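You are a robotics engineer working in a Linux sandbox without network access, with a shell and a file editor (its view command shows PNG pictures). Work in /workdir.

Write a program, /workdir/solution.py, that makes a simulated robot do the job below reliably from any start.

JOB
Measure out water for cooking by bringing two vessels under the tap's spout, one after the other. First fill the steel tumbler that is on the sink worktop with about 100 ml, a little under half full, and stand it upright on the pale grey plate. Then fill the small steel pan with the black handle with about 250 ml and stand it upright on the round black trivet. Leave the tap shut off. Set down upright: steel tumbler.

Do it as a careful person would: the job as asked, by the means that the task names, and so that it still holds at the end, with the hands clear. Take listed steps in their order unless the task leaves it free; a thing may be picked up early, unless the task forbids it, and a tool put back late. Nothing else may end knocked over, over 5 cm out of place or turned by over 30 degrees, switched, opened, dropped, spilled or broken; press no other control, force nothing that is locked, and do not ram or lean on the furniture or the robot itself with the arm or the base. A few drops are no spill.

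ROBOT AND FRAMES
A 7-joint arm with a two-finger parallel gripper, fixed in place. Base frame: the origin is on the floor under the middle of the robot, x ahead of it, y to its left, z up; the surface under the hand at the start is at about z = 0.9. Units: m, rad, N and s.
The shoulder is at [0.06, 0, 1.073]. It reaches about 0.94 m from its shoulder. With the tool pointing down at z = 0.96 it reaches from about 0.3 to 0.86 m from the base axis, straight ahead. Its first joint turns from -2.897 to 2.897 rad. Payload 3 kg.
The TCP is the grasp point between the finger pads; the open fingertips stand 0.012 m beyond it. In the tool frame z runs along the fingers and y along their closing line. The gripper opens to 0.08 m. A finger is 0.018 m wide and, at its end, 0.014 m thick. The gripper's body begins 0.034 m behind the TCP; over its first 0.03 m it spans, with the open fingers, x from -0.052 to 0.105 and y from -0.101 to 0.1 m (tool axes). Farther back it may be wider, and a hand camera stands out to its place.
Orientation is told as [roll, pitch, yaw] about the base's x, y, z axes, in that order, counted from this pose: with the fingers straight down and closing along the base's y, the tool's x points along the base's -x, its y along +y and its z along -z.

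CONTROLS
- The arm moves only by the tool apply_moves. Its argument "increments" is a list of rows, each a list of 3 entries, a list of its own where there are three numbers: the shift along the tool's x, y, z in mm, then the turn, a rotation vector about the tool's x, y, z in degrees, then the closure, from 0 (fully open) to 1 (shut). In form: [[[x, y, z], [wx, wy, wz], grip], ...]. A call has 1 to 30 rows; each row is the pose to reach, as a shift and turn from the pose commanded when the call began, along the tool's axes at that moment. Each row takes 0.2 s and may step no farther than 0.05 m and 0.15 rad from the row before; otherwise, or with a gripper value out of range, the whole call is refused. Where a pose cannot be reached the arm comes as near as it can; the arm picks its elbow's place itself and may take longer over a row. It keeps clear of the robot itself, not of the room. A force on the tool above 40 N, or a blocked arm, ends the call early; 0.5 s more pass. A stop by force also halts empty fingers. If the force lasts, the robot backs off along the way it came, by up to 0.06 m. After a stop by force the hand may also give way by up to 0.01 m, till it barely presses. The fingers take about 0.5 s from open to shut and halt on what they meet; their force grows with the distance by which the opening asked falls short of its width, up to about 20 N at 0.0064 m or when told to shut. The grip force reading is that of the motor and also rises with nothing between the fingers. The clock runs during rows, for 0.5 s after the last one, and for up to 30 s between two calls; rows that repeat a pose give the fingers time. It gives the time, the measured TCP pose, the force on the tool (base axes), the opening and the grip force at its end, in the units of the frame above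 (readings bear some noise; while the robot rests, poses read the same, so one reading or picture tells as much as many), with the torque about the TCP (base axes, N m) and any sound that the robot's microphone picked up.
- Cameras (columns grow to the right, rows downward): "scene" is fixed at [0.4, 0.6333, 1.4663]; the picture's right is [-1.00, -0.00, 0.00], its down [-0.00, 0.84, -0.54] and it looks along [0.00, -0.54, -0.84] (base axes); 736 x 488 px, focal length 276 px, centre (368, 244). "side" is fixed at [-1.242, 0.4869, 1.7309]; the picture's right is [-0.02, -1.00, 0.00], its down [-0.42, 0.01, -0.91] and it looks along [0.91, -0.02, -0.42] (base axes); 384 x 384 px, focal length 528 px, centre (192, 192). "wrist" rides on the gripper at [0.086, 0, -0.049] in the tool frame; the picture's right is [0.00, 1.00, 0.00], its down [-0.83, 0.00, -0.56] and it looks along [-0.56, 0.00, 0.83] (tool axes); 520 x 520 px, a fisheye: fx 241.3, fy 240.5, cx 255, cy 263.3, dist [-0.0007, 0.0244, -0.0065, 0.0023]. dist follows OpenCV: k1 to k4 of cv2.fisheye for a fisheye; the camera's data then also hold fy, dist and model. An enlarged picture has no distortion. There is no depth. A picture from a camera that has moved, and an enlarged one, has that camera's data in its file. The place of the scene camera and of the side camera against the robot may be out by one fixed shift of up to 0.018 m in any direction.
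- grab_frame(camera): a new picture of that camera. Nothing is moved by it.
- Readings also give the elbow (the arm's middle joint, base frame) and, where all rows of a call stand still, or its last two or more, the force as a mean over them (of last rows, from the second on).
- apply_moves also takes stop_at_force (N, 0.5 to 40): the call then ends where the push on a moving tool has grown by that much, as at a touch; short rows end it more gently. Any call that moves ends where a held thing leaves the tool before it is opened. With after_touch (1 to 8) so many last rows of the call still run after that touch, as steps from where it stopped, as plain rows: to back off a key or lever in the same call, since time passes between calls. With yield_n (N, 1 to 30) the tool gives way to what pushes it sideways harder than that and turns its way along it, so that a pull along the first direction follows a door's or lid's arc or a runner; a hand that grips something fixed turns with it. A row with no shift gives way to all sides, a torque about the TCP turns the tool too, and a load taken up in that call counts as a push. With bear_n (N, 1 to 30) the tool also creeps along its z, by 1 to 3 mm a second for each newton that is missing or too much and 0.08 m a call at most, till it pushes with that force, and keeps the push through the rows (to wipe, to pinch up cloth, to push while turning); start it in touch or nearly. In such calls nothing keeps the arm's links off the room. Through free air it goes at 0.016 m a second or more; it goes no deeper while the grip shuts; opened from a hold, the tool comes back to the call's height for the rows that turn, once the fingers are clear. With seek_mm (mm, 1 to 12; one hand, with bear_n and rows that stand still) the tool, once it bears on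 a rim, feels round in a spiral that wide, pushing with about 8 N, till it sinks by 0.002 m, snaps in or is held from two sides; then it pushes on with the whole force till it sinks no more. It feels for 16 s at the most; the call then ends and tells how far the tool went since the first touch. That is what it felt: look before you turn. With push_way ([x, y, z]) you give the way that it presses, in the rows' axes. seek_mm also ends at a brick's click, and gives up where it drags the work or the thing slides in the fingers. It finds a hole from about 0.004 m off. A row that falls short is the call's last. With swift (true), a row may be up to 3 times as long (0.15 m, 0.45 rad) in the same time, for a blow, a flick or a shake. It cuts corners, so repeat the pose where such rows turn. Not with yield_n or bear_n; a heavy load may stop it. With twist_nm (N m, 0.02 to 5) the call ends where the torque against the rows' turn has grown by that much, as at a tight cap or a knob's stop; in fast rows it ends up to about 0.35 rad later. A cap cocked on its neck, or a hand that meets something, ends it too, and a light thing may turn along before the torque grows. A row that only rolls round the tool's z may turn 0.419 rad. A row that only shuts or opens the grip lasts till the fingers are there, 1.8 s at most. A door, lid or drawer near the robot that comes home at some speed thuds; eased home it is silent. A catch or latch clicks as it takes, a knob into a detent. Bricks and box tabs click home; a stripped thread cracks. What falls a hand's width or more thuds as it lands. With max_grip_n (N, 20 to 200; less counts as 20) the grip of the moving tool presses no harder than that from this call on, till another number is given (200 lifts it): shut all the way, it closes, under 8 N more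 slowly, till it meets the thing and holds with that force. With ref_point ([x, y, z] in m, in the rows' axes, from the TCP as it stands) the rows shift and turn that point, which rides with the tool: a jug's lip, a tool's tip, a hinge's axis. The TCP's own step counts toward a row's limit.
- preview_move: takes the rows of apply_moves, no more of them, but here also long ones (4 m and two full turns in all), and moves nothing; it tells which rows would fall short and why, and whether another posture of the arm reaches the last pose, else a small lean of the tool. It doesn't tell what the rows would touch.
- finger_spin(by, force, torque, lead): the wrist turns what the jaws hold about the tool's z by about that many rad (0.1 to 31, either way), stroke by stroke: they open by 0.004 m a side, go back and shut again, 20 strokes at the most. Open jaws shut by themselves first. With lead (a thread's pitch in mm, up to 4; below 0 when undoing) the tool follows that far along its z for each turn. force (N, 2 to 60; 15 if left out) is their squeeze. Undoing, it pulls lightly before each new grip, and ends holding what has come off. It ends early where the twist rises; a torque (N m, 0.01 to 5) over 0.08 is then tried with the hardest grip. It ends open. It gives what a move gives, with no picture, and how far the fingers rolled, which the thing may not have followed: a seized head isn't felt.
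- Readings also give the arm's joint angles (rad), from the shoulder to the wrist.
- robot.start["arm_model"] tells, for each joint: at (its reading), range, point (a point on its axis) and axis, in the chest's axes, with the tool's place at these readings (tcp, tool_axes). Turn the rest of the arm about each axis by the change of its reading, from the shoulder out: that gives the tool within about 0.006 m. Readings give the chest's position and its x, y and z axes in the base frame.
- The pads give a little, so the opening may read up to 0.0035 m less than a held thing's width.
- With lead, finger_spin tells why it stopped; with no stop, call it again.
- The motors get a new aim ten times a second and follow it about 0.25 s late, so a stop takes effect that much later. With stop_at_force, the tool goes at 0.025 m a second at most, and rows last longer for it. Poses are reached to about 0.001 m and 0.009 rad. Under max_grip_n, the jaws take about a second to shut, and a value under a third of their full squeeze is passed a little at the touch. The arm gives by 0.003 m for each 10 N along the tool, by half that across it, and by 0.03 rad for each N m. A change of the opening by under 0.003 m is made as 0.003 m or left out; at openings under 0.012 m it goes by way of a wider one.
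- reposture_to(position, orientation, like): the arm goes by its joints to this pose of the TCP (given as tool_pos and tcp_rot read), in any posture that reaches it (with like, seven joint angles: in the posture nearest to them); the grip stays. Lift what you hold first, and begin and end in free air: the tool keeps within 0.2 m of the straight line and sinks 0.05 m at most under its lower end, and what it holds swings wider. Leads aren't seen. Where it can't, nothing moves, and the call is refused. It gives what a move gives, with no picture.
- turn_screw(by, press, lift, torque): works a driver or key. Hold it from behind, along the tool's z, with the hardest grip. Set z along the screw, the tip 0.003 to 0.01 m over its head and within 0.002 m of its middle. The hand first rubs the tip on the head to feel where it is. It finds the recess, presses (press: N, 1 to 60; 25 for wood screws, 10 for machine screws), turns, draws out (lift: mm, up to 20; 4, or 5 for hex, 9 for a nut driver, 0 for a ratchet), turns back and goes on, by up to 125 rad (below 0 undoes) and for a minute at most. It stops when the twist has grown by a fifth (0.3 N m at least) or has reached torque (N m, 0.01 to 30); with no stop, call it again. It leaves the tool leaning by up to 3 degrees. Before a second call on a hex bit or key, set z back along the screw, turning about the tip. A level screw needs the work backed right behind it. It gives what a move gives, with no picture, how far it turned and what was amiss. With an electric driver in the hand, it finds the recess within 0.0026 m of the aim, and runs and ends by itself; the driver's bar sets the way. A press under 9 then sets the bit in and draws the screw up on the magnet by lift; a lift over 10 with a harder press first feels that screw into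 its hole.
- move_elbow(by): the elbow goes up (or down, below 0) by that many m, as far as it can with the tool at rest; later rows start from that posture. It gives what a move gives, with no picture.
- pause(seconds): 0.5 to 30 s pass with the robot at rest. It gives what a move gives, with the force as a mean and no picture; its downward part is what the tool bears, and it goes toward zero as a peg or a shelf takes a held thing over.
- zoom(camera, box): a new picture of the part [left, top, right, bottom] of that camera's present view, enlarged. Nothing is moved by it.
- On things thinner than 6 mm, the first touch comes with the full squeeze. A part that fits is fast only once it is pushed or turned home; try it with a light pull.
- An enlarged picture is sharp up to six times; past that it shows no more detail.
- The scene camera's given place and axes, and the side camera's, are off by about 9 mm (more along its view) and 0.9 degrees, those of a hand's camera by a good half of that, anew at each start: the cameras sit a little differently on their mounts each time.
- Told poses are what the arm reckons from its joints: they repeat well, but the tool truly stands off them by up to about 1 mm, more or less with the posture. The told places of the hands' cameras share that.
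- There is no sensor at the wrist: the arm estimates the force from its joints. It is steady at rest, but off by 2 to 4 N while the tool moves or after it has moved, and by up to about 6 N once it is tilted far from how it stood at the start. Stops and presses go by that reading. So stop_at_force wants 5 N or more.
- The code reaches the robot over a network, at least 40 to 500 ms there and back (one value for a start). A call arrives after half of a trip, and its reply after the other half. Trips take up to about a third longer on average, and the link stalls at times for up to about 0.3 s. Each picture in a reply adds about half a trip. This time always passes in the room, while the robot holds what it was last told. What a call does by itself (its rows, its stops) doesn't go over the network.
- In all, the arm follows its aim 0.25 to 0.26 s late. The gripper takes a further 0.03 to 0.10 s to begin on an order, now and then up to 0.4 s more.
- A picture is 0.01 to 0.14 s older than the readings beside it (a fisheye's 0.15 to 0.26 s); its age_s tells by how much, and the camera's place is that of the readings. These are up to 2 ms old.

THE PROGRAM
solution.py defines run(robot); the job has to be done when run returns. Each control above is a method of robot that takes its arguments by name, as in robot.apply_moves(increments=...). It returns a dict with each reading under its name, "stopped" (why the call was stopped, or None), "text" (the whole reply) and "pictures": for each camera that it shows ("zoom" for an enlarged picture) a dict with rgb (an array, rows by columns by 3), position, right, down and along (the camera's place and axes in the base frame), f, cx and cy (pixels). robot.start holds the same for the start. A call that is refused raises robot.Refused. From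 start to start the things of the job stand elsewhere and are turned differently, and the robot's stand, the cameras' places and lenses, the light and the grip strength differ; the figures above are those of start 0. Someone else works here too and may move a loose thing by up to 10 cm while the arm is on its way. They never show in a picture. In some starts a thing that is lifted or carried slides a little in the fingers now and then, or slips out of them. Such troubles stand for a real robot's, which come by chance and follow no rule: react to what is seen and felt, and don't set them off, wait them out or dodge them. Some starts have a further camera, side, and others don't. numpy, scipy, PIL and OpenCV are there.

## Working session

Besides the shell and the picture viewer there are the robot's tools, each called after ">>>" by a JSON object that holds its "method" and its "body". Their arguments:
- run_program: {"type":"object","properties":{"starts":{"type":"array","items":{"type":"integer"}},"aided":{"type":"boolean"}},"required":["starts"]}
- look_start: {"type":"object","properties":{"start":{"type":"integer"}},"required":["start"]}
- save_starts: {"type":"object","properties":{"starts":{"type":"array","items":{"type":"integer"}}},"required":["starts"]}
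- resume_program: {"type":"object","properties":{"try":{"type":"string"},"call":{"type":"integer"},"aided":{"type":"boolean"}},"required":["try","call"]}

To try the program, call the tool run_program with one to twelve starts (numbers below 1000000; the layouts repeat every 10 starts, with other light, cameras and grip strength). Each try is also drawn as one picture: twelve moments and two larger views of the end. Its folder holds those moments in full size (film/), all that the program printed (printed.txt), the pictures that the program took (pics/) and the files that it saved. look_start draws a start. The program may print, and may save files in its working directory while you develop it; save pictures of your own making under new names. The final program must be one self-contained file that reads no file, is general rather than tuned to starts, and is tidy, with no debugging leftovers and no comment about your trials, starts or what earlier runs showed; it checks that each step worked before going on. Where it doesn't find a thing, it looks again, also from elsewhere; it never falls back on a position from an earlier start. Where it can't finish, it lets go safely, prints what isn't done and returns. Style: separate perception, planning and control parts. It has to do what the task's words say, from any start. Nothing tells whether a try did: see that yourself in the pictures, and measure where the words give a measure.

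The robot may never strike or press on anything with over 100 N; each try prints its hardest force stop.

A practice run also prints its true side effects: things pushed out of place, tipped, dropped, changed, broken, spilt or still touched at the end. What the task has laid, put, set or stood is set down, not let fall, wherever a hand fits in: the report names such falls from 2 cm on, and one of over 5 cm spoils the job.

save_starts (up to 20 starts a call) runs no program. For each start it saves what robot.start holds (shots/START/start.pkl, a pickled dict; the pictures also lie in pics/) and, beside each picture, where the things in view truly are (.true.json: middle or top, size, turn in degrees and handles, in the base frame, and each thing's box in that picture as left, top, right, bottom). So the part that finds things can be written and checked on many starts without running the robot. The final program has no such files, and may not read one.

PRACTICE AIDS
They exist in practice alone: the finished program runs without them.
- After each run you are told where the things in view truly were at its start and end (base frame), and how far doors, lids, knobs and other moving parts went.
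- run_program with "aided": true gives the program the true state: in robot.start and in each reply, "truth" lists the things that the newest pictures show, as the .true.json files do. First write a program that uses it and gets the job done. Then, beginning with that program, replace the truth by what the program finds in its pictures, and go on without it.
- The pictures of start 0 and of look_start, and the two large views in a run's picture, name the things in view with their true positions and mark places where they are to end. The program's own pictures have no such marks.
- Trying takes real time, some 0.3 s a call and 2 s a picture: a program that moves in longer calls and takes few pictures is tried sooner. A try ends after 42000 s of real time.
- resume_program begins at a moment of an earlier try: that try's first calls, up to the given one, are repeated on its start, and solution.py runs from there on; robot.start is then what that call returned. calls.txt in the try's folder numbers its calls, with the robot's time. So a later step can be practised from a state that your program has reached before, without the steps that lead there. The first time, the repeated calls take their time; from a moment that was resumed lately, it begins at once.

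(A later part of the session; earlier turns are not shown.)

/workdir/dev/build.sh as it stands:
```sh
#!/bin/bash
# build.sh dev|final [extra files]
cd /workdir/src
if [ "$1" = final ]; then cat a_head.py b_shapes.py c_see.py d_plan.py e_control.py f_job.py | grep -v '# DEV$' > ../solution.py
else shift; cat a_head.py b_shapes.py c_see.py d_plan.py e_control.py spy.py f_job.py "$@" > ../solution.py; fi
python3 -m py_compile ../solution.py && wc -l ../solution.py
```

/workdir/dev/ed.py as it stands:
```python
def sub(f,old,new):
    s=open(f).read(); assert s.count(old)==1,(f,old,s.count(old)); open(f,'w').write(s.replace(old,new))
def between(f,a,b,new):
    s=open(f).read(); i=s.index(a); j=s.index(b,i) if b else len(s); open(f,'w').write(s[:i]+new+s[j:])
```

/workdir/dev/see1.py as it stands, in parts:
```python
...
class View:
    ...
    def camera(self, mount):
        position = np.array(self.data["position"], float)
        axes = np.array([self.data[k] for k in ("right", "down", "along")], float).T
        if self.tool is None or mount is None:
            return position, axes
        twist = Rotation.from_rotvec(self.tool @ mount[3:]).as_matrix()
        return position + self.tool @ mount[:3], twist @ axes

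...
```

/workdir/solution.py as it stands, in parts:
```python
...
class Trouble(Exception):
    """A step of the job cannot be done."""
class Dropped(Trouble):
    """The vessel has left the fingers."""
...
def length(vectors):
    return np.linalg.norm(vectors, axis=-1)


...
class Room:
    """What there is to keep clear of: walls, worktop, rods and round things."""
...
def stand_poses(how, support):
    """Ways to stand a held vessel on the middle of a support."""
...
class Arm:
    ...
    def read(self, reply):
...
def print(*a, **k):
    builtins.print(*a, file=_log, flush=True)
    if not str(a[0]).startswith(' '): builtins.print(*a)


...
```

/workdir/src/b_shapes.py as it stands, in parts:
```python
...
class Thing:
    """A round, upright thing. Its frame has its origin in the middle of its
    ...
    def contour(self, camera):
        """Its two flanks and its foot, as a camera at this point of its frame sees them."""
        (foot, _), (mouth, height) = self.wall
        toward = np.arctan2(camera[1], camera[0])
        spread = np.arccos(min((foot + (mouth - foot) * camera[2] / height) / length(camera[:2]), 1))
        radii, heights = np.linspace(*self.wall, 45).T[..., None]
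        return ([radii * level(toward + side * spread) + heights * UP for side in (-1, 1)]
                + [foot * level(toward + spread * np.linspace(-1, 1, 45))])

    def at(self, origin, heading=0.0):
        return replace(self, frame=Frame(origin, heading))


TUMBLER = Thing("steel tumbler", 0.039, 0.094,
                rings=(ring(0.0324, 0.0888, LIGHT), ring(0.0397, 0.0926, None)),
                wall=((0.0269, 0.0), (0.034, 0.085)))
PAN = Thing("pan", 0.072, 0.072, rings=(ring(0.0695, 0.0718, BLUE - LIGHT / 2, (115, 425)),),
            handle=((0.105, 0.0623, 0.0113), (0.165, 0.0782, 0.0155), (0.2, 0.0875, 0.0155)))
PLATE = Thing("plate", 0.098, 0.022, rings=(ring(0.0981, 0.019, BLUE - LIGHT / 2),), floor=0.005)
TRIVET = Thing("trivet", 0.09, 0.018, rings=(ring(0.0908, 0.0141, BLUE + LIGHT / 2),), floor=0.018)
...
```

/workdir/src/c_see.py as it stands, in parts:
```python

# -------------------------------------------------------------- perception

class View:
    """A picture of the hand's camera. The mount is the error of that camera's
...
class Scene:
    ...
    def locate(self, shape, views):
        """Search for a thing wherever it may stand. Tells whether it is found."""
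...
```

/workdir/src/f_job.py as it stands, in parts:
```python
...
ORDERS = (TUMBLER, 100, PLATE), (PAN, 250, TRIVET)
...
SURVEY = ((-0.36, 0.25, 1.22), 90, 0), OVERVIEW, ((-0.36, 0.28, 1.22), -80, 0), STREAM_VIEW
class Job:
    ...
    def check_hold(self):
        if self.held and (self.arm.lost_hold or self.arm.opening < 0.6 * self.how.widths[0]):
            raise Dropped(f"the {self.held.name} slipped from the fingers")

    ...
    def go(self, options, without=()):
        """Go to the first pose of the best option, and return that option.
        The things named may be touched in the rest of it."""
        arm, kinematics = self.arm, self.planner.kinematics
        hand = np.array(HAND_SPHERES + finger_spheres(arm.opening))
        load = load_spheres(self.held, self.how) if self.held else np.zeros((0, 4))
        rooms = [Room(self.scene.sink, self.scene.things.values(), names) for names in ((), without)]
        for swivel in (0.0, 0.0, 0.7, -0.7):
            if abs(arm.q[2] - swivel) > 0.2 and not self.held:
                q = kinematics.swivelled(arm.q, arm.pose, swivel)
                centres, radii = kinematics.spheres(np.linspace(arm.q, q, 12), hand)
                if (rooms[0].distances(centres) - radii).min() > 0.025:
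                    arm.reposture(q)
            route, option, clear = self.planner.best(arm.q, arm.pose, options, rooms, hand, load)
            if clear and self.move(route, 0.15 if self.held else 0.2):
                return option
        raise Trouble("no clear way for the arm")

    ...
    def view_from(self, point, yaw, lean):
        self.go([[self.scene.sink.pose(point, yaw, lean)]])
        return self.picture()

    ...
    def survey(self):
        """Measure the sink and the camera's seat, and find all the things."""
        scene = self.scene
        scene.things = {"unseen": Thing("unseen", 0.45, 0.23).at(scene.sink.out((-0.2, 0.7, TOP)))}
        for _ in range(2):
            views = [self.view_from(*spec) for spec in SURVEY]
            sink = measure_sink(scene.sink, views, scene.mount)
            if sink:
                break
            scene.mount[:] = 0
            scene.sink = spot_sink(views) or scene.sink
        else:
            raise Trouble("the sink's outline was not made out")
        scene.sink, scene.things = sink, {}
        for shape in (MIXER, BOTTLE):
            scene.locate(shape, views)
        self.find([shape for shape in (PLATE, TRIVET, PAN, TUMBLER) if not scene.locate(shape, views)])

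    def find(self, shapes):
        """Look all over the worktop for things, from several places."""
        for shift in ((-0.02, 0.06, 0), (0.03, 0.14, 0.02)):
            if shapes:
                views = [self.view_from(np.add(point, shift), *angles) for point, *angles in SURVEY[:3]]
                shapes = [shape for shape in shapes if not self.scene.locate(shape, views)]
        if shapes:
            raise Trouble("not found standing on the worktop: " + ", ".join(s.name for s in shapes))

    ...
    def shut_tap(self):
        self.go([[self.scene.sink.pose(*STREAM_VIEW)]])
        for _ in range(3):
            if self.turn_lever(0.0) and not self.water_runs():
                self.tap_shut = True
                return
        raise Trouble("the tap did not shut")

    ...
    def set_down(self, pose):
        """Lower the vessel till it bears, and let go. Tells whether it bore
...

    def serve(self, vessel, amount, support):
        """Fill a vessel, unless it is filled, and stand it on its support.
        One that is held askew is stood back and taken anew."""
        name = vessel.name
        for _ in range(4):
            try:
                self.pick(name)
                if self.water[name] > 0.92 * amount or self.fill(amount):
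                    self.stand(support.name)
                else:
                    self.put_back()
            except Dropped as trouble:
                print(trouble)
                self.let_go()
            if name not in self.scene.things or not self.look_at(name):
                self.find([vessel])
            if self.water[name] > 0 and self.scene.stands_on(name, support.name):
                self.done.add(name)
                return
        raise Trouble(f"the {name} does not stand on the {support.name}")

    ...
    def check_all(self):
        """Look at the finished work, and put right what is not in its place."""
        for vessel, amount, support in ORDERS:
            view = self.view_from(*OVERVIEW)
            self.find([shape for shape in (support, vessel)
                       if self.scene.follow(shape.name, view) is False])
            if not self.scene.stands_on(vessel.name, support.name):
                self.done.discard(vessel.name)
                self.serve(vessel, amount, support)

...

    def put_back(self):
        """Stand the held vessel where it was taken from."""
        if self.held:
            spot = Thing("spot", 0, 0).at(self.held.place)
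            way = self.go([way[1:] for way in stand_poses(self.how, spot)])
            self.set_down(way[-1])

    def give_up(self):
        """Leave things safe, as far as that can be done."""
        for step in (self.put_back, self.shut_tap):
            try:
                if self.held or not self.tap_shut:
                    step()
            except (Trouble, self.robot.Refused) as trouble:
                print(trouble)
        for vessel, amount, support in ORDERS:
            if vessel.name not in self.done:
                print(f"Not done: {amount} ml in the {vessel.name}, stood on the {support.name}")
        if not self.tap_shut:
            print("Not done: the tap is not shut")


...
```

```bash
cd /workdir/runs; for s in 028_*; do echo == $s; grep -hE "flow|broke|stopped in|held lean|TEXT" $s/log.txt | sed -E 's/ p \[.*q \[[^]]*\]//' | cut -c1-220; done; cd ../dev; python3 lev.py $(cd ../runs; ls -d 028_*)
```

```text
== 028_start51
   approach broke steel tumbler 2 True True
   held lean 25 0.96
   flow 7.64 own 7.68 +- 0.63 lever 7.63 in stream 13.10
   held lean 25 0.93
   held lean 25 0.95
   approach broke plate 2 False False
   held lean 25 0.87
   approach broke plate 1 False False
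   held lean 25 0.95
   held lean 24 0.82
  #66 apply t 124.3 (1745s) {'stop_at_force': 7} stopped in row 12: the force on the tool changed by as much as was asked; the commanded pose now lies on the row's line, as far along as the tool got serve/stand/set_down
   flow 7.63 own 7.63 +- 0.36 lever 7.63 in stream 32.70
  #104 apply t 201.5 (2664s) {'stop_at_force': 7} stopped in row 12: the force on the tool changed by as much as was asked; the commanded pose now lies on the row's line, as far along as the tool got serve/stand/set_down
== 028_start52
   approach broke steel tumbler 2 True True
   held lean 25 0.97
   flow 6.13 own 5.59 +- 0.45 lever 6.25 in stream 16.40
   held lean 23 0.82
   held lean 25 0.83
  #58 apply t 124.5 (692s) {'stop_at_force': 7} stopped in row 12: the force on the tool changed by as much as was asked; the commanded pose now lies on the row's line, as far along as the tool got serve/stand/set_down
   flow 6.25 own 6.38 +- 0.19 lever 6.25 in stream 40.70
  #98 apply t 211.6 (2036s) {'stop_at_force': 7} stopped in row 13: the force on the tool changed by as much as was asked; the commanded pose now lies on the row's line, as far along as the tool got serve/stand/set_down
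== 028_start53
   approach broke steel tumbler 2 True True
   held lean 26 0.92
   flow 7.67 own 9.61 +- 0.68 lever 7.35 in stream 13.10
   held lean 25 0.92
   held lean 25 0.95
  #58 apply t 126.3 (773s) {'stop_at_force': 7} stopped in row 13: the force on the tool changed by as much as was asked; the commanded pose now lies on the row's line, as far along as the tool got serve/stand/set_down
   flow 7.39 own 7.42 +- 0.18 lever 7.35 in stream 34.00
  #94 apply t 207.6 (2218s) {'stop_at_force': 7} stopped in row 13: the force on the tool changed by as much as was asked; the commanded pose now lies on the row's line, as far along as the tool got serve/stand/set_down
== 028_start54
   held lean 26 0.99
   flow 6.25 own 4.87 +- 0.90 lever 6.38 in stream 16.10
   held lean 28 0.89
   held lean 27 0.79
  #53 apply t 124.3 (733s) {'stop_at_force': 7} stopped in row 13: the force on the tool changed by as much as was asked; the commanded pose now lies on the row's line, as far along as the tool got serve/stand/set_down
   flow 6.38 own 6.47 +- 0.35 lever 6.38 in stream 39.20
  #93 apply t 220.2 (2219s) {'stop_at_force': 7} stopped in row 13: the force on the tool changed by as much as was asked; the commanded pose now lies on the row's line, as far along as the tool got serve/stand/set_down
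== 028_start55
   held lean 29 0.81
   flow 7.07 own 6.21 +- 0.65 lever 7.22 in stream 14.20
   held lean 29 0.88
   held lean 27 0.86
  #51 apply t 116.6 (746s) {'stop_at_force': 7} stopped in row 12: the force on the tool changed by as much as was asked; the commanded pose now lies on the row's line, as far along as the tool got serve/stand/set_down
   flow 7.17 own 7.05 +- 0.14 lever 7.22 in stream 35.00
  #88 apply t 203.0 (1818s) {'stop_at_force': 7} stopped in row 13: the force on the tool changed by as much as was asked; the commanded pose now lies on the row's line, as far along as the tool got serve/stand/set_down
== 028_start56
   held lean 23 0.81
   flow 6.24 own 6.18 +- 0.82 lever 6.25 in stream 16.10
   held lean 23 0.88
   held lean 23 0.82
  #55 apply t 105.5 (582s) {'stop_at_force': 7} stopped in row 13: the force on the tool changed by as much as was asked; the commanded pose now lies on the row's line, as far along as the tool got serve/stand/set_down
   flow 6.20 own 6.03 +- 0.24 lever 6.25 in stream 40.50
  #100 apply t 191.2 (1557s) {'stop_at_force': 7} stopped in row 13: the force on the tool changed by as much as was asked; the commanded pose now lies on the row's line, as far along as the tool got serve/stand/set_down
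  #113 apply t 218.6 (2056s) {'stop_at_force': 30} stopped in row 2: the force on the tool passed its limit at 45 N (the readings are from after the stop); the commanded pose is now the measured one shut_tap/turn_lever
== 028_start58
   held lean 25 0.84
   flow 7.65 own 8.07 +- 0.65 lever 7.58 in stream 13.00
   held lean 24 0.79
   held lean 25 0.83
  #53 apply t 119.6 (742s) {'stop_at_force': 7} stopped in row 13: the force on the tool changed by as much as was asked; the commanded pose now lies on the row's line, as far along as the tool got serve/stand/set_down
   flow 7.62 own 7.70 +- 0.22 lever 7.58 in stream 33.00
  #89 apply t 203.7 (1903s) {'stop_at_force': 7} stopped in row 13: the force on the tool changed by as much as was asked; the commanded pose now lies on the row's line, as far along as the tool got serve/stand/set_down
== 028_start59
   held lean 23 0.92
   flow 7.14 own 6.31 +- 0.66 lever 7.29 in stream 14.00
   held lean 25 0.88
   held lean 24 0.84
  #54 apply t 111.9 (677s) {'stop_at_force': 7} stopped in row 12: the force on the tool changed by as much as was asked; the commanded pose now lies on the row's line, as far along as the tool got serve/stand/set_down
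   flow 7.08 own 6.47 +- 0.30 lever 7.29 in stream 35.30
  #92 apply t 192.8 (1698s) {'stop_at_force': 7} stopped in row 12: the force on the tool changed by as much as was asked; the commanded pose now lies on the row's line, as far along as the tool got serve/stand/set_down
== 028_start60
   held lean 24 0.89
   flow 6.84 own 7.31 +- 0.65 lever 6.77 in stream 14.70
   held lean 22 0.83
   held lean 23 0.79
   approach broke plate 2 False False
   held lean 23 0.83
   held lean 23 0.7
  #58 apply t 109.9 (728s) {'stop_at_force': 7} stopped in row 13: the force on the tool changed by as much as was asked; the commanded pose now lies on the row's line, as far along as the tool got serve/stand/set_down
   flow 6.74 own 6.53 +- 0.23 lever 6.77 in stream 37.20
  #101 apply t 195.0 (1856s) {'stop_at_force': 7} stopped in row 13: the force on the tool changed by as much as was asked; the commanded pose now lies on the row's line, as far along as the tool got serve/stand/set_down
== 028_start67
   held lean 24 0.98
   flow 6.33 own 5.71 +- 0.58 lever 6.44 in stream 15.80
   held lean 25 0.83
   held lean 26 0.92
  #53 apply t 112.8 (649s) {'stop_at_force': 7} stopped in row 12: the force on the tool changed by as much as was asked; the commanded pose now lies on the row's line, as far along as the tool got serve/stand/set_down
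   flow 6.38 own 6.26 +- 0.18 lever 6.44 in stream 39.10
  #95 apply t 210.1 (1820s) {'stop_at_force': 7} stopped in row 13: the force on the tool changed by as much as was asked; the commanded pose now lies on the row's line, as far along as the tool got serve/stand/set_down
028_start51 steel tumbler 2 r 0.0288 z 0.0464 score 0.063
028_start51 pan 2 r 0.0639 z 0.0264 score 0.054
028_start52 steel tumbler 2 r 0.0286 z 0.0472 score 0.058
028_start52 pan 2 r 0.0639 z 0.0256 score 0.062
028_start53 steel tumbler 2 r 0.0286 z 0.0464 score 0.066
028_start53 pan 2 r 0.0636 z 0.0264 score 0.058
028_start54 steel tumbler 2 r 0.0288 z 0.0464 score 0.070
028_start54 pan 2 r 0.0639 z 0.0256 score 0.059
028_start55 steel tumbler 2 r 0.0290 z 0.0464 score 0.071
028_start55 pan 2 r 0.0633 z 0.0272 score 0.054
028_start56 steel tumbler 1 r 0.0250 z 0.0744 score 0.014
028_start58 steel tumbler 1 r 0.0266 z 0.0672 score 0.078
028_start59 steel tumbler 2 r 0.0290 z 0.0464 score 0.068
028_start59 pan 2 r 0.0639 z 0.0264 score 0.039
028_start60 steel tumbler 2 r 0.0318 z 0.0400 score 0.027
028_start60 pan 2 r 0.0633 z 0.0264 score 0.060
028_start67 steel tumbler 2 r 0.0290 z 0.0488 score 0.059
028_start67 pan 2 r 0.0636 z 0.0272 score 0.063
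```

```bash
cd /workdir/runs; for s in 56 58; do echo == $s; grep -hE "turn_lever$|lever is|TRUE tap|stream " 028_start$s/log.txt | cut -c1-215; done; cat ../dev/lev.py
```

```text
== 56
  #11 apply t 28.0 (44s) p [0.4417, 0.324, 1.1695] r [-0.002, -0.085, 0.185] F [1.3, -1.5, -0.8] T [0.29, 0.09, 0.02] w 0.04 0.1 q [0.95, -0.24, -0.21, 2.09, -0.1, 1.21, 0.59]   open_tap/turn_lever
  #14 apply t 38.2 (55s) p [0.8415, 0.4166, 1.0377] r [0.012, -1.307, 1.391] F [3.4, -1.5, 0.0] T [0.17, 0.29, 0.15] w 0.04 0.0 q [0.3, 1.06, 0.11, 0.84, 1.37, 0.97, -1.79] {'stop_at_force': 10}  open_tap/turn_lever
  #15 apply t 39.2 (56s) p [0.8422, 0.4153, 1.0376] r [0.068, -1.309, 1.335] F [8.0, -0.9, 2.1] T [0.18, 0.91, 0.11] w 0.0115 41.8 q [0.29, 1.06, 0.11, 0.84, 1.37, 0.98, -1.77]   open_tap/turn_lever
      TRUE tap lever [0.839, 0.417, 0.972] tilt None yaw None now 0.8 in tool [0.063 0.002 0.018]
  #16 apply t 39.9 (58s) p [0.8422, 0.4153, 1.0377] r [0.124, -1.309, 1.281] F [5.8, -0.4, 1.7] T [0.22, 0.91, 0.23] w 0.0115 42.2 q [0.29, 1.07, 0.11, 0.83, 1.36, 0.98, -1.76]   open_tap/turn_lever
      TRUE tap lever [0.839, 0.417, 0.972] tilt None yaw None now 0.9 in tool [0.063 0.001 0.018]
  #17 apply t 40.9 (59s) p [0.8427, 0.4158, 1.0377] r [0.153, -1.299, 1.251] F [0.8, -4.3, 0.7] T [0.5, 0.65, 0.24] w 0.0115 41.5 q [0.3, 1.08, 0.1, 0.82, 1.35, 0.99, -1.73] {'stop_at_force': 30}  open_tap/turn_leve
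      TRUE tap lever [0.839, 0.417, 0.972] tilt None yaw None now 0.5 in tool [0.063 0.001 0.018]
   lever is -0.47 after -0.47
  #18 apply t 41.8 (61s) p [0.8432, 0.4164, 1.0376] r [0.171, -1.278, 1.232] F [-11.1, -10.3, 1.1] T [0.49, 0.41, 0.25] w 0.0115 42.0 q [0.3, 1.08, 0.09, 0.8, 1.34, 0.99, -1.7] {'stop_at_force': 30}  open_tap/turn_l
      TRUE tap lever [0.839, 0.417, 0.972] tilt None yaw None now -0.0 in tool [0.063 0.001 0.019]
   lever is -0.99 after -0.52
  #19 apply t 42.8 (62s) p [0.8432, 0.4165, 1.0375] r [0.173, -1.251, 1.235] F [-23.9, -17.0, 1.0] T [0.38, 0.04, 0.11] w 0.0115 42.4 q [0.31, 1.1, 0.08, 0.77, 1.31, 1.0, -1.66] {'stop_at_force': 30}  open_tap/turn_
   lever is -1.04 after -0.05
  #20 apply t 43.5 (64s) p [0.8431, 0.4165, 1.0375] r [0.169, -1.251, 1.239] F [2.4, -2.5, 1.6] T [0.03, 0.42, 0.28] w 0.0115 41.8 q [0.31, 1.09, 0.08, 0.78, 1.31, 1.0, -1.67]   open_tap/turn_lever
  #21 apply t 44.8 (70s) p [0.838, 0.4111, 1.0375] r [-0.007, -1.333, 1.41] F [8.7, 2.4, 0.3] T [0.15, 0.62, 0.39] w 0.0115 42.0 q [0.27, 1.03, 0.14, 0.91, 1.4, 0.97, -1.85] {'stop_at_force': 30}  open_tap/turn_leve
      TRUE tap lever [0.838, 0.416, 0.972] tilt None yaw None now 5.0 in tool [0.063 0.001 0.02 ]
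   lever is 4.97 after 4.97
  #22 apply t 45.6 (82s) p [0.8379, 0.411, 1.0375] r [-0.007, -1.333, 1.41] F [5.9, 1.1, -0.1] T [0.27, 0.5, 0.4] w 0.0115 41.8 q [0.27, 1.03, 0.14, 0.91, 1.4, 0.97, -1.84]   open_tap/turn_lever
  #23 apply t 46.5 (96s) p [0.838, 0.411, 1.0374] r [-0.005, -1.333, 1.408] F [6.0, 1.0, -0.4] T [0.35, 0.47, 0.38] w 0.0405 0.0 q [0.27, 1.03, 0.14, 0.91, 1.4, 0.97, -1.84]   open_tap/turn_lever
  #24 apply t 48.1 (108s) p [0.8315, 0.3589, 1.0536] r [-0.01, -1.309, 1.405] F [4.6, 0.3, 0.9] T [0.02, 0.47, 0.19] w 0.0405 0.1 q [0.2, 0.88, 0.14, 1.1, 1.4, 1.01, -1.9]   open_tap/turn_lever
   stream 0.6423076923076924
   flow 6.24 own 6.18 +- 0.82 lever 6.25 in stream 16.10
   flow 6.20 own 6.03 +- 0.24 lever 6.25 in stream 40.50
  #106 apply t 203.1 (1795s) p [0.444, 0.3214, 1.1711] r [0.001, -0.089, 0.175] F [1.2, -1.5, -1.1] T [0.09, 0.2, 0.0] w 0.0405 0.0 q [1.16, -0.26, -0.4, 2.09, -0.16, 1.22, 0.64]   shut_tap/turn_lever
  #109 apply t 213.2 (1979s) p [0.8358, 0.4118, 1.0375] r [0.007, -1.22, 1.389] F [3.8, -1.7, 0.8] T [0.12, 0.27, 0.18] w 0.0405 0.1 q [0.33, 1.0, 0.04, 0.91, 1.33, 0.96, -1.74] {'stop_at_force': 10}  shut_tap/turn_
  #110 apply t 214.2 (2002s) p [0.837, 0.4105, 1.0378] r [-0.005, -1.218, 1.398] F [6.7, -2.1, 1.6] T [-0.07, 0.33, 0.2] w 0.0115 42.0 q [0.33, 1.0, 0.04, 0.91, 1.33, 0.96, -1.75]   shut_tap/turn_lever
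      TRUE tap lever [0.837, 0.416, 0.972] tilt None yaw None now 6.0 in tool [0.06  0.001 0.028]
  #111 apply t 215.7 (2034s) p [0.837, 0.4105, 1.0378] r [-0.012, -1.218, 1.407] F [3.2, -1.7, -0.7] T [-0.04, 0.39, 0.28] w 0.0115 42.4 q [0.33, 1.0, 0.04, 0.9, 1.33, 0.96, -1.75]   shut_tap/turn_lever
      TRUE tap lever [0.837, 0.416, 0.972] tilt None yaw None now 5.9 in tool [0.06  0.001 0.028]
  #112 apply t 217.2 (2053s) p [0.8433, 0.4167, 1.0379] r [0.129, -1.122, 1.279] F [-12.9, -9.2, -3.5] T [0.01, 0.22, -0.13] w 0.0115 42.2 q [0.36, 1.11, -0.02, 0.7, 1.21, 1.03, -1.53] {'stop_at_force': 30}  shut_ta
      TRUE tap lever [0.839, 0.417, 0.972] tilt None yaw None now -0.0 in tool [0.06  0.001 0.028]
   lever is -0.92 after -5.89
  #113 apply t 218.6 (2056s) p [0.8433, 0.4169, 1.0379] r [0.122, -1.103, 1.297] F [-14.3, -8.4, 1.7] T [-0.27, 0.16, -0.05] w 0.0115 41.6 q [0.36, 1.14, -0.04, 0.64, 1.19, 1.05, -1.49] {'stop_at_force': 30} stopped
   lever is -1.02 after -0.09
  #114 apply t 219.4 (2058s) p [0.8431, 0.4168, 1.0379] r [0.12, -1.105, 1.298] F [8.0, 0.2, 1.7] T [-0.04, 0.02, 0.1] w 0.0115 42.0 q [0.36, 1.13, -0.03, 0.66, 1.19, 1.05, -1.5]   shut_tap/turn_lever
      TRUE tap lever [0.839, 0.417, 0.972] tilt None yaw None now 0.1 in tool [0.059 0.001 0.029]
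  #115 apply t 220.1 (2059s) p [0.8431, 0.4167, 1.0379] r [0.12, -1.105, 1.298] F [7.5, -0.1, 1.7] T [-0.02, 0.01, 0.13] w 0.0115 42.0 q [0.36, 1.13, -0.03, 0.66, 1.19, 1.05, -1.51]   shut_tap/turn_lever
  #116 apply t 222.2 (2063s) p [0.8429, 0.4169, 1.0368] r [0.138, -1.106, 1.283] F [4.1, -1.8, 0.8] T [0.03, 0.46, 0.26] w 0.0405 0.1 q [0.36, 1.14, -0.03, 0.65, 1.19, 1.05, -1.5]   shut_tap/turn_lever
  #117 apply t 224.0 (2067s) p [0.8256, 0.3549, 1.0563] r [0.016, -1.216, 1.381] F [2.7, 0.0, 0.4] T [0.1, 0.37, 0.11] w 0.0405 0.0 q [0.24, 0.84, 0.06, 1.13, 1.34, 1.01, -1.83]   shut_tap/turn_lever
   stream 0.0
== 58
  #11 apply t 32.0 (53s) p [0.4229, 0.3333, 1.1699] r [0.004, -0.091, 0.182] F [0.2, 0.6, -0.6] T [-0.11, 0.12, 0.1] w 0.04 0.0 q [1.05, -0.27, -0.26, 2.12, -0.13, 1.21, 0.65]   open_tap/turn_lever
  #14 apply t 42.8 (67s) p [0.8046, 0.452, 1.0371] r [-0.002, -1.22, 1.401] F [-1.0, -1.8, -1.1] T [0.17, -0.14, 0.05] w 0.04 0.2 q [0.36, 0.93, 0.11, 1.04, 1.34, 0.87, -1.8] {'stop_at_force': 10}  open_tap/turn_lev
  #15 apply t 44.2 (69s) p [0.8061, 0.4503, 1.0376] r [0.036, -1.22, 1.363] F [3.4, -3.0, -0.4] T [0.23, 0.36, 0.08] w 0.0118 26.2 q [0.36, 0.93, 0.11, 1.03, 1.34, 0.87, -1.78]   open_tap/turn_lever
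      TRUE tap lever [0.803, 0.452, 0.972] tilt None yaw None now 1.0 in tool [0.061 0.003 0.024]
  #16 apply t 45.3 (70s) p [0.806, 0.4502, 1.0376] r [0.072, -1.22, 1.332] F [1.0, -1.6, 0.1] T [0.21, 0.3, 0.08] w 0.0116 26.2 q [0.36, 0.93, 0.11, 1.03, 1.33, 0.88, -1.77]   open_tap/turn_lever
      TRUE tap lever [0.803, 0.452, 0.972] tilt None yaw None now 1.1 in tool [0.061 0.002 0.024]
  #17 apply t 46.6 (72s) p [0.8063, 0.4505, 1.0375] r [0.107, -1.199, 1.297] F [-6.0, -5.2, 0.0] T [0.19, 0.32, 0.07] w 0.0114 25.7 q [0.37, 0.94, 0.09, 1.01, 1.31, 0.89, -1.73] {'stop_at_force': 30}  open_tap/turn_
      TRUE tap lever [0.803, 0.453, 0.972] tilt None yaw None now 0.9 in tool [0.06  0.001 0.025]
   lever is -0.28 after -0.28
  #18 apply t 47.9 (74s) p [0.8071, 0.4514, 1.0376] r [0.131, -1.178, 1.279] F [-12.0, -8.9, -0.1] T [0.19, 0.0, 0.06] w 0.0114 26.0 q [0.38, 0.95, 0.08, 0.99, 1.28, 0.9, -1.68] {'stop_at_force': 30}  open_tap/turn_
      TRUE tap lever [0.803, 0.453, 0.972] tilt None yaw None now -0.0 in tool [0.06  0.001 0.026]
   lever is -1.09 after -0.80
  #19 apply t 49.1 (76s) p [0.8071, 0.4515, 1.0376] r [0.134, -1.155, 1.274] F [-20.0, -15.4, -0.3] T [0.15, -0.28, 0.16] w 0.0115 26.1 q [0.39, 0.96, 0.07, 0.98, 1.26, 0.9, -1.65] {'stop_at_force': 30}  open_tap/tu
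   lever is -1.14 after -0.05
  #20 apply t 50.2 (78s) p [0.8071, 0.4515, 1.0376] r [0.131, -1.155, 1.277] F [-1.3, -1.8, 0.1] T [0.0, -0.06, 0.12] w 0.0114 26.1 q [0.38, 0.95, 0.07, 0.98, 1.26, 0.9, -1.66]   open_tap/turn_lever
  #21 apply t 51.9 (83s) p [0.8023, 0.4469, 1.0374] r [0.012, -1.241, 1.389] F [2.0, 2.6, -0.7] T [0.22, 0.15, 0.1] w 0.0114 25.8 q [0.34, 0.91, 0.13, 1.08, 1.36, 0.87, -1.83] {'stop_at_force': 30}  open_tap/turn_le
      TRUE tap lever [0.802, 0.452, 0.972] tilt None yaw None now 4.5 in tool [0.06  0.001 0.026]
   lever is 4.45 after 4.45
  #22 apply t 52.9 (97s) p [0.8009, 0.4454, 1.0372] r [-0.033, -1.26, 1.431] F [2.6, 2.3, -1.4] T [0.34, 0.11, 0.09] w 0.0114 25.8 q [0.33, 0.9, 0.14, 1.1, 1.39, 0.87, -1.87] {'stop_at_force': 30}  open_tap/turn_lev
      TRUE tap lever [0.802, 0.451, 0.972] tilt None yaw None now 5.9 in tool [0.06  0.001 0.025]
   lever is 5.83 after 1.38
  #23 apply t 54.0 (114s) p [0.8009, 0.4454, 1.0372] r [-0.031, -1.26, 1.43] F [-1.9, -0.4, -1.0] T [0.21, 0.09, 0.08] w 0.0114 26.2 q [0.33, 0.9, 0.14, 1.1, 1.39, 0.87, -1.87]   open_tap/turn_lever
  #24 apply t 55.3 (137s) p [0.8012, 0.4445, 1.0373] r [-0.031, -1.26, 1.43] F [-0.4, -2.4, -1.1] T [0.15, 0.05, 0.03] w 0.0404 0.0 q [0.33, 0.9, 0.14, 1.1, 1.39, 0.87, -1.87]   open_tap/turn_lever
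  #25 apply t 57.2 (140s) p [0.7958, 0.3948, 1.0592] r [0.0, -1.224, 1.4] F [0.3, -2.3, -1.8] T [0.18, 0.01, 0.15] w 0.0404 0.0 q [0.27, 0.77, 0.13, 1.24, 1.36, 0.92, -1.87]   open_tap/turn_lever
   stream 0.7153846153846154
   flow 7.65 own 8.07 +- 0.65 lever 7.58 in stream 13.00
   flow 7.62 own 7.70 +- 0.22 lever 7.58 in stream 33.00
  #96 apply t 220.9 (1980s) p [0.4056, 0.3546, 1.1711] r [-0.005, -0.092, 0.18] F [-0.1, 1.7, 0.0] T [-0.23, 0.06, 0.1] w 0.0396 0.0 q [1.16, -0.26, -0.31, 2.1, -0.15, 1.22, 0.73]   shut_tap/turn_lever
  #99 apply t 232.4 (2093s) p [0.7982, 0.4455, 1.0372] r [-0.004, -1.22, 1.402] F [0.6, -3.1, -1.4] T [0.21, -0.17, 0.26] w 0.0396 0.0 q [0.42, 0.88, -0.01, 1.1, 1.45, 0.91, -1.84] {'stop_at_force': 10}  shut_tap/tu
  #100 apply t 233.7 (2111s) p [0.7996, 0.4441, 1.0374] r [-0.026, -1.22, 1.419] F [4.0, -4.5, -1.5] T [0.16, -0.31, 0.18] w 0.0115 25.7 q [0.42, 0.88, -0.01, 1.1, 1.45, 0.9, -1.84]   shut_tap/turn_lever
      TRUE tap lever [0.802, 0.451, 0.972] tilt None yaw None now 6.9 in tool [ 0.059 -0.001  0.029]
  #101 apply t 234.8 (2135s) p [0.7996, 0.4441, 1.0374] r [-0.03, -1.22, 1.422] F [-0.1, -4.0, -1.5] T [0.12, -0.34, 0.09] w 0.0115 25.7 q [0.42, 0.88, -0.01, 1.1, 1.45, 0.9, -1.84]   shut_tap/turn_lever
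  #102 apply t 236.9 (2166s) p [0.8068, 0.4511, 1.0377] r [0.133, -1.112, 1.274] F [-2.5, -5.7, -1.5] T [0.16, -0.44, 0.08] w 0.0115 25.9 q [0.46, 0.95, -0.08, 0.96, 1.31, 0.95, -1.62] {'stop_at_force': 30}  shut_ta
      TRUE tap lever [0.803, 0.453, 0.972] tilt None yaw None now 0.3 in tool [0.059 0.    0.03 ]
   lever is -0.88 after -6.71
  #103 apply t 238.1 (2170s) p [0.8071, 0.4514, 1.0377] r [0.143, -1.096, 1.27] F [-13.9, -13.0, -1.7] T [0.4, -0.58, 0.15] w 0.0116 26.2 q [0.46, 0.96, -0.09, 0.94, 1.3, 0.96, -1.59] {'stop_at_force': 30}  shut_tap
      TRUE tap lever [0.803, 0.453, 0.972] tilt None yaw None now -0.0 in tool [0.058 0.    0.031]
   lever is -1.16 after -0.28
  #104 apply t 239.2 (2173s) p [0.8071, 0.4514, 1.0377] r [0.128, -1.096, 1.284] F [-0.4, -4.0, -1.5] T [0.09, -0.32, 0.06] w 0.0115 25.9 q [0.46, 0.96, -0.09, 0.95, 1.3, 0.96, -1.6]   shut_tap/turn_lever
  #105 apply t 240.3 (2175s) p [0.8071, 0.4514, 1.0377] r [0.126, -1.096, 1.286] F [-0.7, -4.2, -1.5] T [0.17, -0.35, 0.11] w 0.0115 26.0 q [0.46, 0.96, -0.09, 0.95, 1.3, 0.95, -1.6]   shut_tap/turn_lever
  #106 apply t 241.5 (2178s) p [0.8071, 0.4514, 1.0378] r [0.126, -1.096, 1.286] F [0.4, -3.5, -1.6] T [0.2, -0.08, 0.09] w 0.0406 0.1 q [0.46, 0.96, -0.08, 0.95, 1.3, 0.95, -1.6]   shut_tap/turn_lever
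  #107 apply t 243.8 (2182s) p [0.7899, 0.3895, 1.0583] r [0.016, -1.225, 1.389] F [-1.2, -3.2, -0.6] T [0.16, 0.14, -0.02] w 0.0406 0.2 q [0.34, 0.74, 0.0, 1.28, 1.44, 0.97, -1.89]   shut_tap/turn_lever
   stream 0.0
exec(open('data.py').read())
import re,ast
def level_views(run):
    txt=open(f'/workdir/runs/{run}/log.txt').read()
    m=re.search(r'MOUNT (\[.*\])',txt)
    if not m: return {}
    mount=np.array(ast.literal_eval(m[1]))
    ds=[d for d in load(run) if 'level' in d['tag']]
    out={}
    zs=[d for d in ds if 'zoom' in d['pictures']]; ws=[d for d in ds if 'wrist' in d['pictures']]
    for name,k in (('steel tumbler',0),('pan',2)):
        m=re.search(r'PLACE '+name+r' (\[.*\])',txt)
        if m and len(zs)>k:
            shape=PAN if name=='pan' else TUMBLER
            views=[mk(d,mount,'zoom') for d in zs[k:k+2]]
            t=shape.at(ast.literal_eval(m[1]), true_thing(zs[k]['known'],shape).frame.heading)
            t=replace(t,frame=align(t.frame,t.rings,views,(0.003,0.002,0.001)))
            out[name]=(t,views,[mk(d,mount) for d in ws[k:k+2]])
    return out
TEAL=np.array([-1,0.5,0.5])
def ringmap(t,views,rs,zs,cue):
    a=level(rad(np.arange(0,360,2.0)))
    M=np.zeros((len(zs),len(rs)))
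    for v in views:
        for i,z in enumerate(zs):
            P=t.place+rs[:,None,None]*a+z*UP
            px,sh=v.project(P)
            # visible through the mouth
            s=(t.place[2]+t.height-0.004-v.position[2])/(P[...,2]-v.position[2])
            mouth=v.position+s[...,None]*(P-v.position)
            vis=length(mouth[...,:2]-t.place[:2])<(0.031 if t.wall else 0.062)
            c=v.sample(px)
            d=np.zeros(c.shape[:2]); k=2
            diff=c[:-2*k]-c[2*k:]
            d[k:-k]=diff@cue if cue is not None else np.minimum(length(diff),0.15)
            M[i]+=(d*vis).sum(1)/np.maximum(vis.sum(1),60)
    return M/len(views)
if __name__=='__main__':
    ims=[]
    for run in sys.argv[1:]:
        for name,(t,views,_) in level_views(run).items():
            rs=np.arange(0.018,0.036,0.0002) if t.wall else np.arange(0.045,0.072,0.0003)
            zs=np.arange(-0.004,0.075,0.0008)
            M=ringmap(t,views,rs,zs,TEAL); N=ringmap(t,views,rs,zs,None)
            i,j=np.unravel_index(M.argmax(),M.shape)
            print(run,name,len(views),'r %.4f z %.4f score %.3f'%(rs[j],zs[i],M.max()))
            for v in views:
                im=v.lens['rgb'].copy()
                for p in v.project(t.place+rs[j]*level(rad(np.arange(0,360,15)))+zs[i]*UP)[0]: cv2.circle(im,tuple(np.round(p).astype(int).tolist()),1,(255,0,0),-1)
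                ims.append(im)
            if len(views)==1: ims.append(0*im)
            for A in (M,N):
                g=np.clip((A-A.min())/(A.max()-A.min())*255,0,255).astype(np.uint8)[::-1]
                ims.append(cv2.resize(np.dstack([g]*3),(520,520),interpolation=cv2.INTER_NEAREST))
    sheet(ims[:16],4,'lev.png',H=400)
```

```bash
cd /workdir; mkdir -p src/old/v028; cp src/*.py src/old/v028/; dev/build.sh final; awk 'length>100{print FILENAME": "FNR": "length}' solution.py; grep -nE "DEV|Spy|truth|open\(|pickle|start [0-9]|trial" solution.py; python3 - <<'E'
import ast,re
src=open('/workdir/solution.py').read()
t=ast.parse(src)
names=set()
for n in ast.walk(t):
    if isinstance(n,(ast.FunctionDef,ast.ClassDef)): names.add(n.name)
for n in t.body:
    if isinstance(n,ast.Assign):
        for x in ast.walk(n):
            if isinstance(x,ast.Name) and isinstance(x.ctx,ast.Store): names.add(x.id)
print([n for n in names if len(re.findall(r'\b'+n+r'\b',src))<2])
# unused locals
for f in ast.walk(t):
    if isinstance(f,ast.FunctionDef):
        st={x.id for x in ast.walk(f) if isinstance(x,ast.Name) and isinstance(x.ctx,ast.Store)}|{a.arg for a in f.args.args}
        ld={x.id for x in ast.walk(f) if isinstance(x,ast.Name) and isinstance(x.ctx,ast.Load)}
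        if st-ld-{'_','self'}: print(f.name,st-ld-{'_','self'})
print(re.findall(r'\n\n\n\n+.*',src))
print(re.findall(r'[^\n]\n\n(?:# -|def |class ).*',src))
E
```

```text
1287 ../solution.py
solution.py: 177: 101
solution.py: 972: 101
solution.py: 1034: 103
solution.py: 1040: 104
[]
["\n\n\n\n# ------------------------------------------------------- the things' shapes"]
['n\n\nclass View:', ')\n\n# ---------------------------------------------------------------- planning', ')\n\n# ----------------------------------------------------------------- control']
```

```bash
cd /workdir/src; python3 - <<'E'
exec(open('../dev/ed.py').read())
sub('f_job.py','''            raise Dropped(f"the {self.held.name} slipped from the fingers")''','''            name, self.held = self.held.name, None
            raise Dropped(f"the {name} slipped from the fingers")''')
between('f_job.py','    def put_back(self):','        for vessel, amount, support in ORDERS:\n            if vessel.name not in self.done','''    def give_up(self):
        """Leave things safe, as far as that can be done."""
        for _ in range(2):
            try:
                if self.held:
                    self.put_back()
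                if not (self.held or self.tap_shut):
                    self.shut_tap()
            except (Trouble, self.robot.Refused) as trouble:
                print(trouble)
''')
sub('f_job.py','''    def serve(self, vessel, amount, support):''','''    def put_back(self):
        """Stand the held vessel where it was taken from."""
        spot = Thing("spot", 0, 0).at(self.held.place)
        way = self.go([way[1:] for way in stand_poses(self.how, spot)])
        if not self.set_down(way[-1]):
            raise Trouble(f"the {self.held.name} did not come to stand on the worktop")

    def serve(self, vessel, amount, support):''')
sub('f_job.py','''        rooms = [Room(self.scene.sink, self.scene.things.values(), names) for names in ((), without)]
''','''        rooms = [Room(self.scene.sink, self.scene.things.values(), names)
                 for names in ((), without)]
''')
sub('f_job.py','''        self.find([shape for shape in (PLATE, TRIVET, PAN, TUMBLER) if not scene.locate(shape, views)])
''','''        self.find([shape for shape in (PLATE, TRIVET, PAN, TUMBLER)
                   if not scene.locate(shape, views)])
''')
sub('f_job.py','''                views = [self.view_from(np.add(point, shift), *angles) for point, *angles in SURVEY[:3]]
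''','''                views = [self.view_from(np.add(point, shift), *angles)
                         for point, *angles in SURVEY[:3]]
''')
sub('b_shapes.py','''        spread = np.arccos(min((foot + (mouth - foot) * camera[2] / height) / length(camera[:2]), 1))
''','''        radius = foot + (mouth - foot) * camera[2] / height
        spread = np.arccos(min(radius / length(camera[:2]), 1))
''')
for f in 'a_head b_shapes c_see d_plan e_control f_job'.split():
    s=open(f+'.py').read().strip('\n')+'\n'
    open(f+'.py','w').write(s if f=='a_head' else '\n\n'+s)
sub('c_see.py','''perception

class View''','''perception

class View''')
E
../dev/build.sh final; awk 'length>100{print FILENAME": "FNR": "length}' ../solution.py; grep -n -B3 -A2 "^# ---" ../solution.py | head -70; sed -n '/# The vessels/,$p' ../solution.py
```

```text
1295 ../solution.py
23-    """The vessel has left the fingers."""
24-
25-
26:# ---------------------------------------------------------------- geometry
27-
28-rad = np.radians
--
80-        return np.r_[self.out(point), self.heading + rad(yaw), rad(lean)]
81-
82-
83:# ------------------------------------------------------- the things' shapes
84-
85-# Cues are mixes of the logarithms of red, green and blue. The worktop is
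--
194-BOTTLE = Thing("bottle", 0.04, 0.225, red=((0.015, 0.01), (0.015, 0.14), (0.008, 0.185)))
195-
196-
197:# -------------------------------------------------------------- perception
198-
199-class View:
--
533-    return np.clip(flow, weighed - 2.5 * doubt, weighed + 2.5 * doubt)
534-
535-
536:# ---------------------------------------------------------------- planning
537-
538-# Spheres (x, y, z, radius) in the tool's frame round the hand and its camera.
--
829-    return length(a[:3] - b[:3]) + 0.1 * length(wrap(a[3:] - b[3:]))
830-
831-
832:# ----------------------------------------------------------------- control
833-
834-class Arm:
--
925-        return View(reply["pictures"]["zoom"], self.axes, view.mount)
926-
927-
928:# ----------------------------------------------------------------- the job
929-
930-ORDERS = (TUMBLER, 100, PLATE), (PAN, 250, TRIVET)
    # The vessels

    def pick(self, name):
        arm, how = self.arm, HANDLING[name]
        for _ in range(3):
            arm.grip(how.opening)
            grip = self.approach(name, vessel_grips)
            if (arm.move(grip, 0.05, stop_at_force=TOUCH_FORCE)
                    and how.widths[0] < arm.grip(0.0) < how.widths[1]):
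                self.held = self.scene.things.pop(name)
                self.how = replace(how, lean=np.degrees(grip[4]))
                self.move(shifted(grip, 0.035 * UP), 0.05)
                return
            arm.grip(how.opening)
            arm.move(lead_in(how, arm.pose)[::-1], 0.08)
        raise Trouble(f"the fingers got no hold of the {name}")

    def held_askew(self):
        return abs(self.how.lean - HANDLING[self.held.name].lean) > self.how.slack

    def fill(self, amount):
        """Hold the vessel in the stream, weighing it, till it has its amount.
        Tells whether it sat well enough in the fingers for that."""
        arm, name, readings = self.arm, self.held.name, []
        if self.held_askew():
            return False
        beside, under = self.go(fill_poses(self.how, self.scene.sink), without=("stream",))
        if self.held.wall:
            self.picture()
        if self.held_askew():
            return False
        if not self.move(under, 0.15):
            raise Trouble(f"the {name} did not get under the spout")
        began, before = arm.time, self.water[name]
        self.weighings.append(readings)
        cycle, left = 0.0, np.inf
        while left > cycle:
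            arm.wait(WEIGHING_TIME)
            self.check_hold()
            readings.append((arm.time, *arm.force))
            flow = likely_flow(self.lever, *weighed_flow(self.weighings))
            own, error = weighed_flow([readings])
            if len(readings) > 5 and own + 3 * error < 0.4 * TAP_FLOW * (self.lever - LEVER_PLAY):
                self.move(beside, 0.15)
                raise Trouble(f"no water runs into the {name}")
            cycle = (arm.time - began) / len(readings)
            way_out = cycle - WEIGHING_TIME + 1.0
            left = (amount - before) / flow - (arm.time - began) - way_out
        time.sleep(max(left, 0))
        self.move(beside, 0.15)
        self.water[name] = before + flow * (arm.time - began)
        print(f"{name}: {self.water[name]:.0f} ml")
        return True

    def set_down(self, pose):
        """Lower the vessel till it bears, and let go. Tells whether it bore
        at the height that was expected."""
        bears = not self.move(shifted(pose, -0.012 * UP), 0.02, stop_at_force=TOUCH_FORCE)
        if not bears or self.arm.position[2] - pose[2] > 0.022:
            self.move(shifted(pose, 0.04 * UP), 0.05)
            return False
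        vessel = self.carried()[0]
        foot = pose[2] - self.how.point[2]
        self.let_go()
        self.scene.things[vessel.name] = vessel.at((*vessel.place[:2], foot), vessel.frame.heading)
        return True

    def let_go(self):
        """Open the fingers and, unless the spout is over them, draw them up."""
        arm, self.held = self.arm, None
        arm.grip(self.how.opening)
        if self.scene.sink.into(arm.position)[1] > 0.17:
            arm.move(lead_in(self.how, arm.pose)[::-1], 0.08)

    def stand(self, support):
        for _ in range(3):
            if self.set_down(self.approach(support, lambda thing: stand_poses(self.how, thing))):
                return
        raise Trouble(f"the {self.held.name} did not come to stand on the {support}")

    def put_back(self):
        """Stand the held vessel where it was taken from."""
        spot = Thing("spot", 0, 0).at(self.held.place)
        way = self.go([way[1:] for way in stand_poses(self.how, spot)])
        if not self.set_down(way[-1]):
            raise Trouble(f"the {self.held.name} did not come to stand on the worktop")

    def serve(self, vessel, amount, support):
        """Fill a vessel, unless it is filled, and stand it on its support.
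        One that is held askew is stood back and taken anew."""
        name = vessel.name
        for _ in range(4):
            try:
                self.pick(name)
                if self.water[name] > 0.92 * amount or self.fill(amount):
                    self.stand(support.name)
                else:
                    self.put_back()
            except Dropped as trouble:
                print(trouble)
                self.let_go()
            if name not in self.scene.things or not self.look_at(name):
                self.find([vessel])
            if self.water[name] > 0 and self.scene.stands_on(name, support.name):
                self.done.add(name)
                return
        raise Trouble(f"the {name} does not stand on the {support.name}")

    # The whole

    def check_all(self):
        """Look at the finished work, and put right what is not in its place."""
        for vessel, amount, support in ORDERS:
            view = self.view_from(*OVERVIEW)
            self.find([shape for shape in (support, vessel)
                       if self.scene.follow(shape.name, view) is False])
            if not self.scene.stands_on(vessel.name, support.name):
                self.done.discard(vessel.name)
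                self.serve(vessel, amount, support)

    def do(self):
        self.find_sink()
        self.survey()
        self.open_tap()
        for order in ORDERS:
            self.serve(*order)
        self.shut_tap()
        self.check_all()

    def give_up(self):
        """Leave things safe, as far as that can be done."""
        for _ in range(2):
            try:
                if self.held:
                    self.put_back()
                if not (self.held or self.tap_shut):
                    self.shut_tap()
            except (Trouble, self.robot.Refused) as trouble:
                print(trouble)
        for vessel, amount, support in ORDERS:
            if vessel.name not in self.done:
                print(f"Not done: {amount} ml in the {vessel.name}, stood on the {support.name}")
        if not self.tap_shut:
            print("Not done: the tap is not shut")


def run(robot):
    job = Job(robot)
    try:
        job.do()
        print("Done: both vessels are filled and stand in their places, and the tap is shut")
    except (Trouble, robot.Refused) as trouble:
        print("Stopped:", trouble)
        job.give_up()
```

```bash
cd /workdir; cp solution.py /tmp/final_try.py; cp solution.py src/old/final_029.py; cd dev; (python3 mc.py 2 3 11 > /tmp/mc1.txt & python3 mc.py 1 18 > /tmp/mc2.txt; wait); cut -c1-70 /tmp/mc1.txt /tmp/mc2.txt
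```

```text
2 ok (np.int64(45), np.float64(0.788), np.float64(-0.188)) ste(-0.12,0
3 ok (np.int64(45), np.float64(0.788), np.float64(-0.188)) ste(-0.16,0
11 ok (np.int64(0), np.float64(0.788), np.float64(-0.238)) ste(-0.16,0
1 FAIL at stand plate: no clear way for the arm (np.int64(0), np.float
18 ok (np.int64(45), np.float64(0.838), np.float64(-0.188)) ste(-0.08,
```

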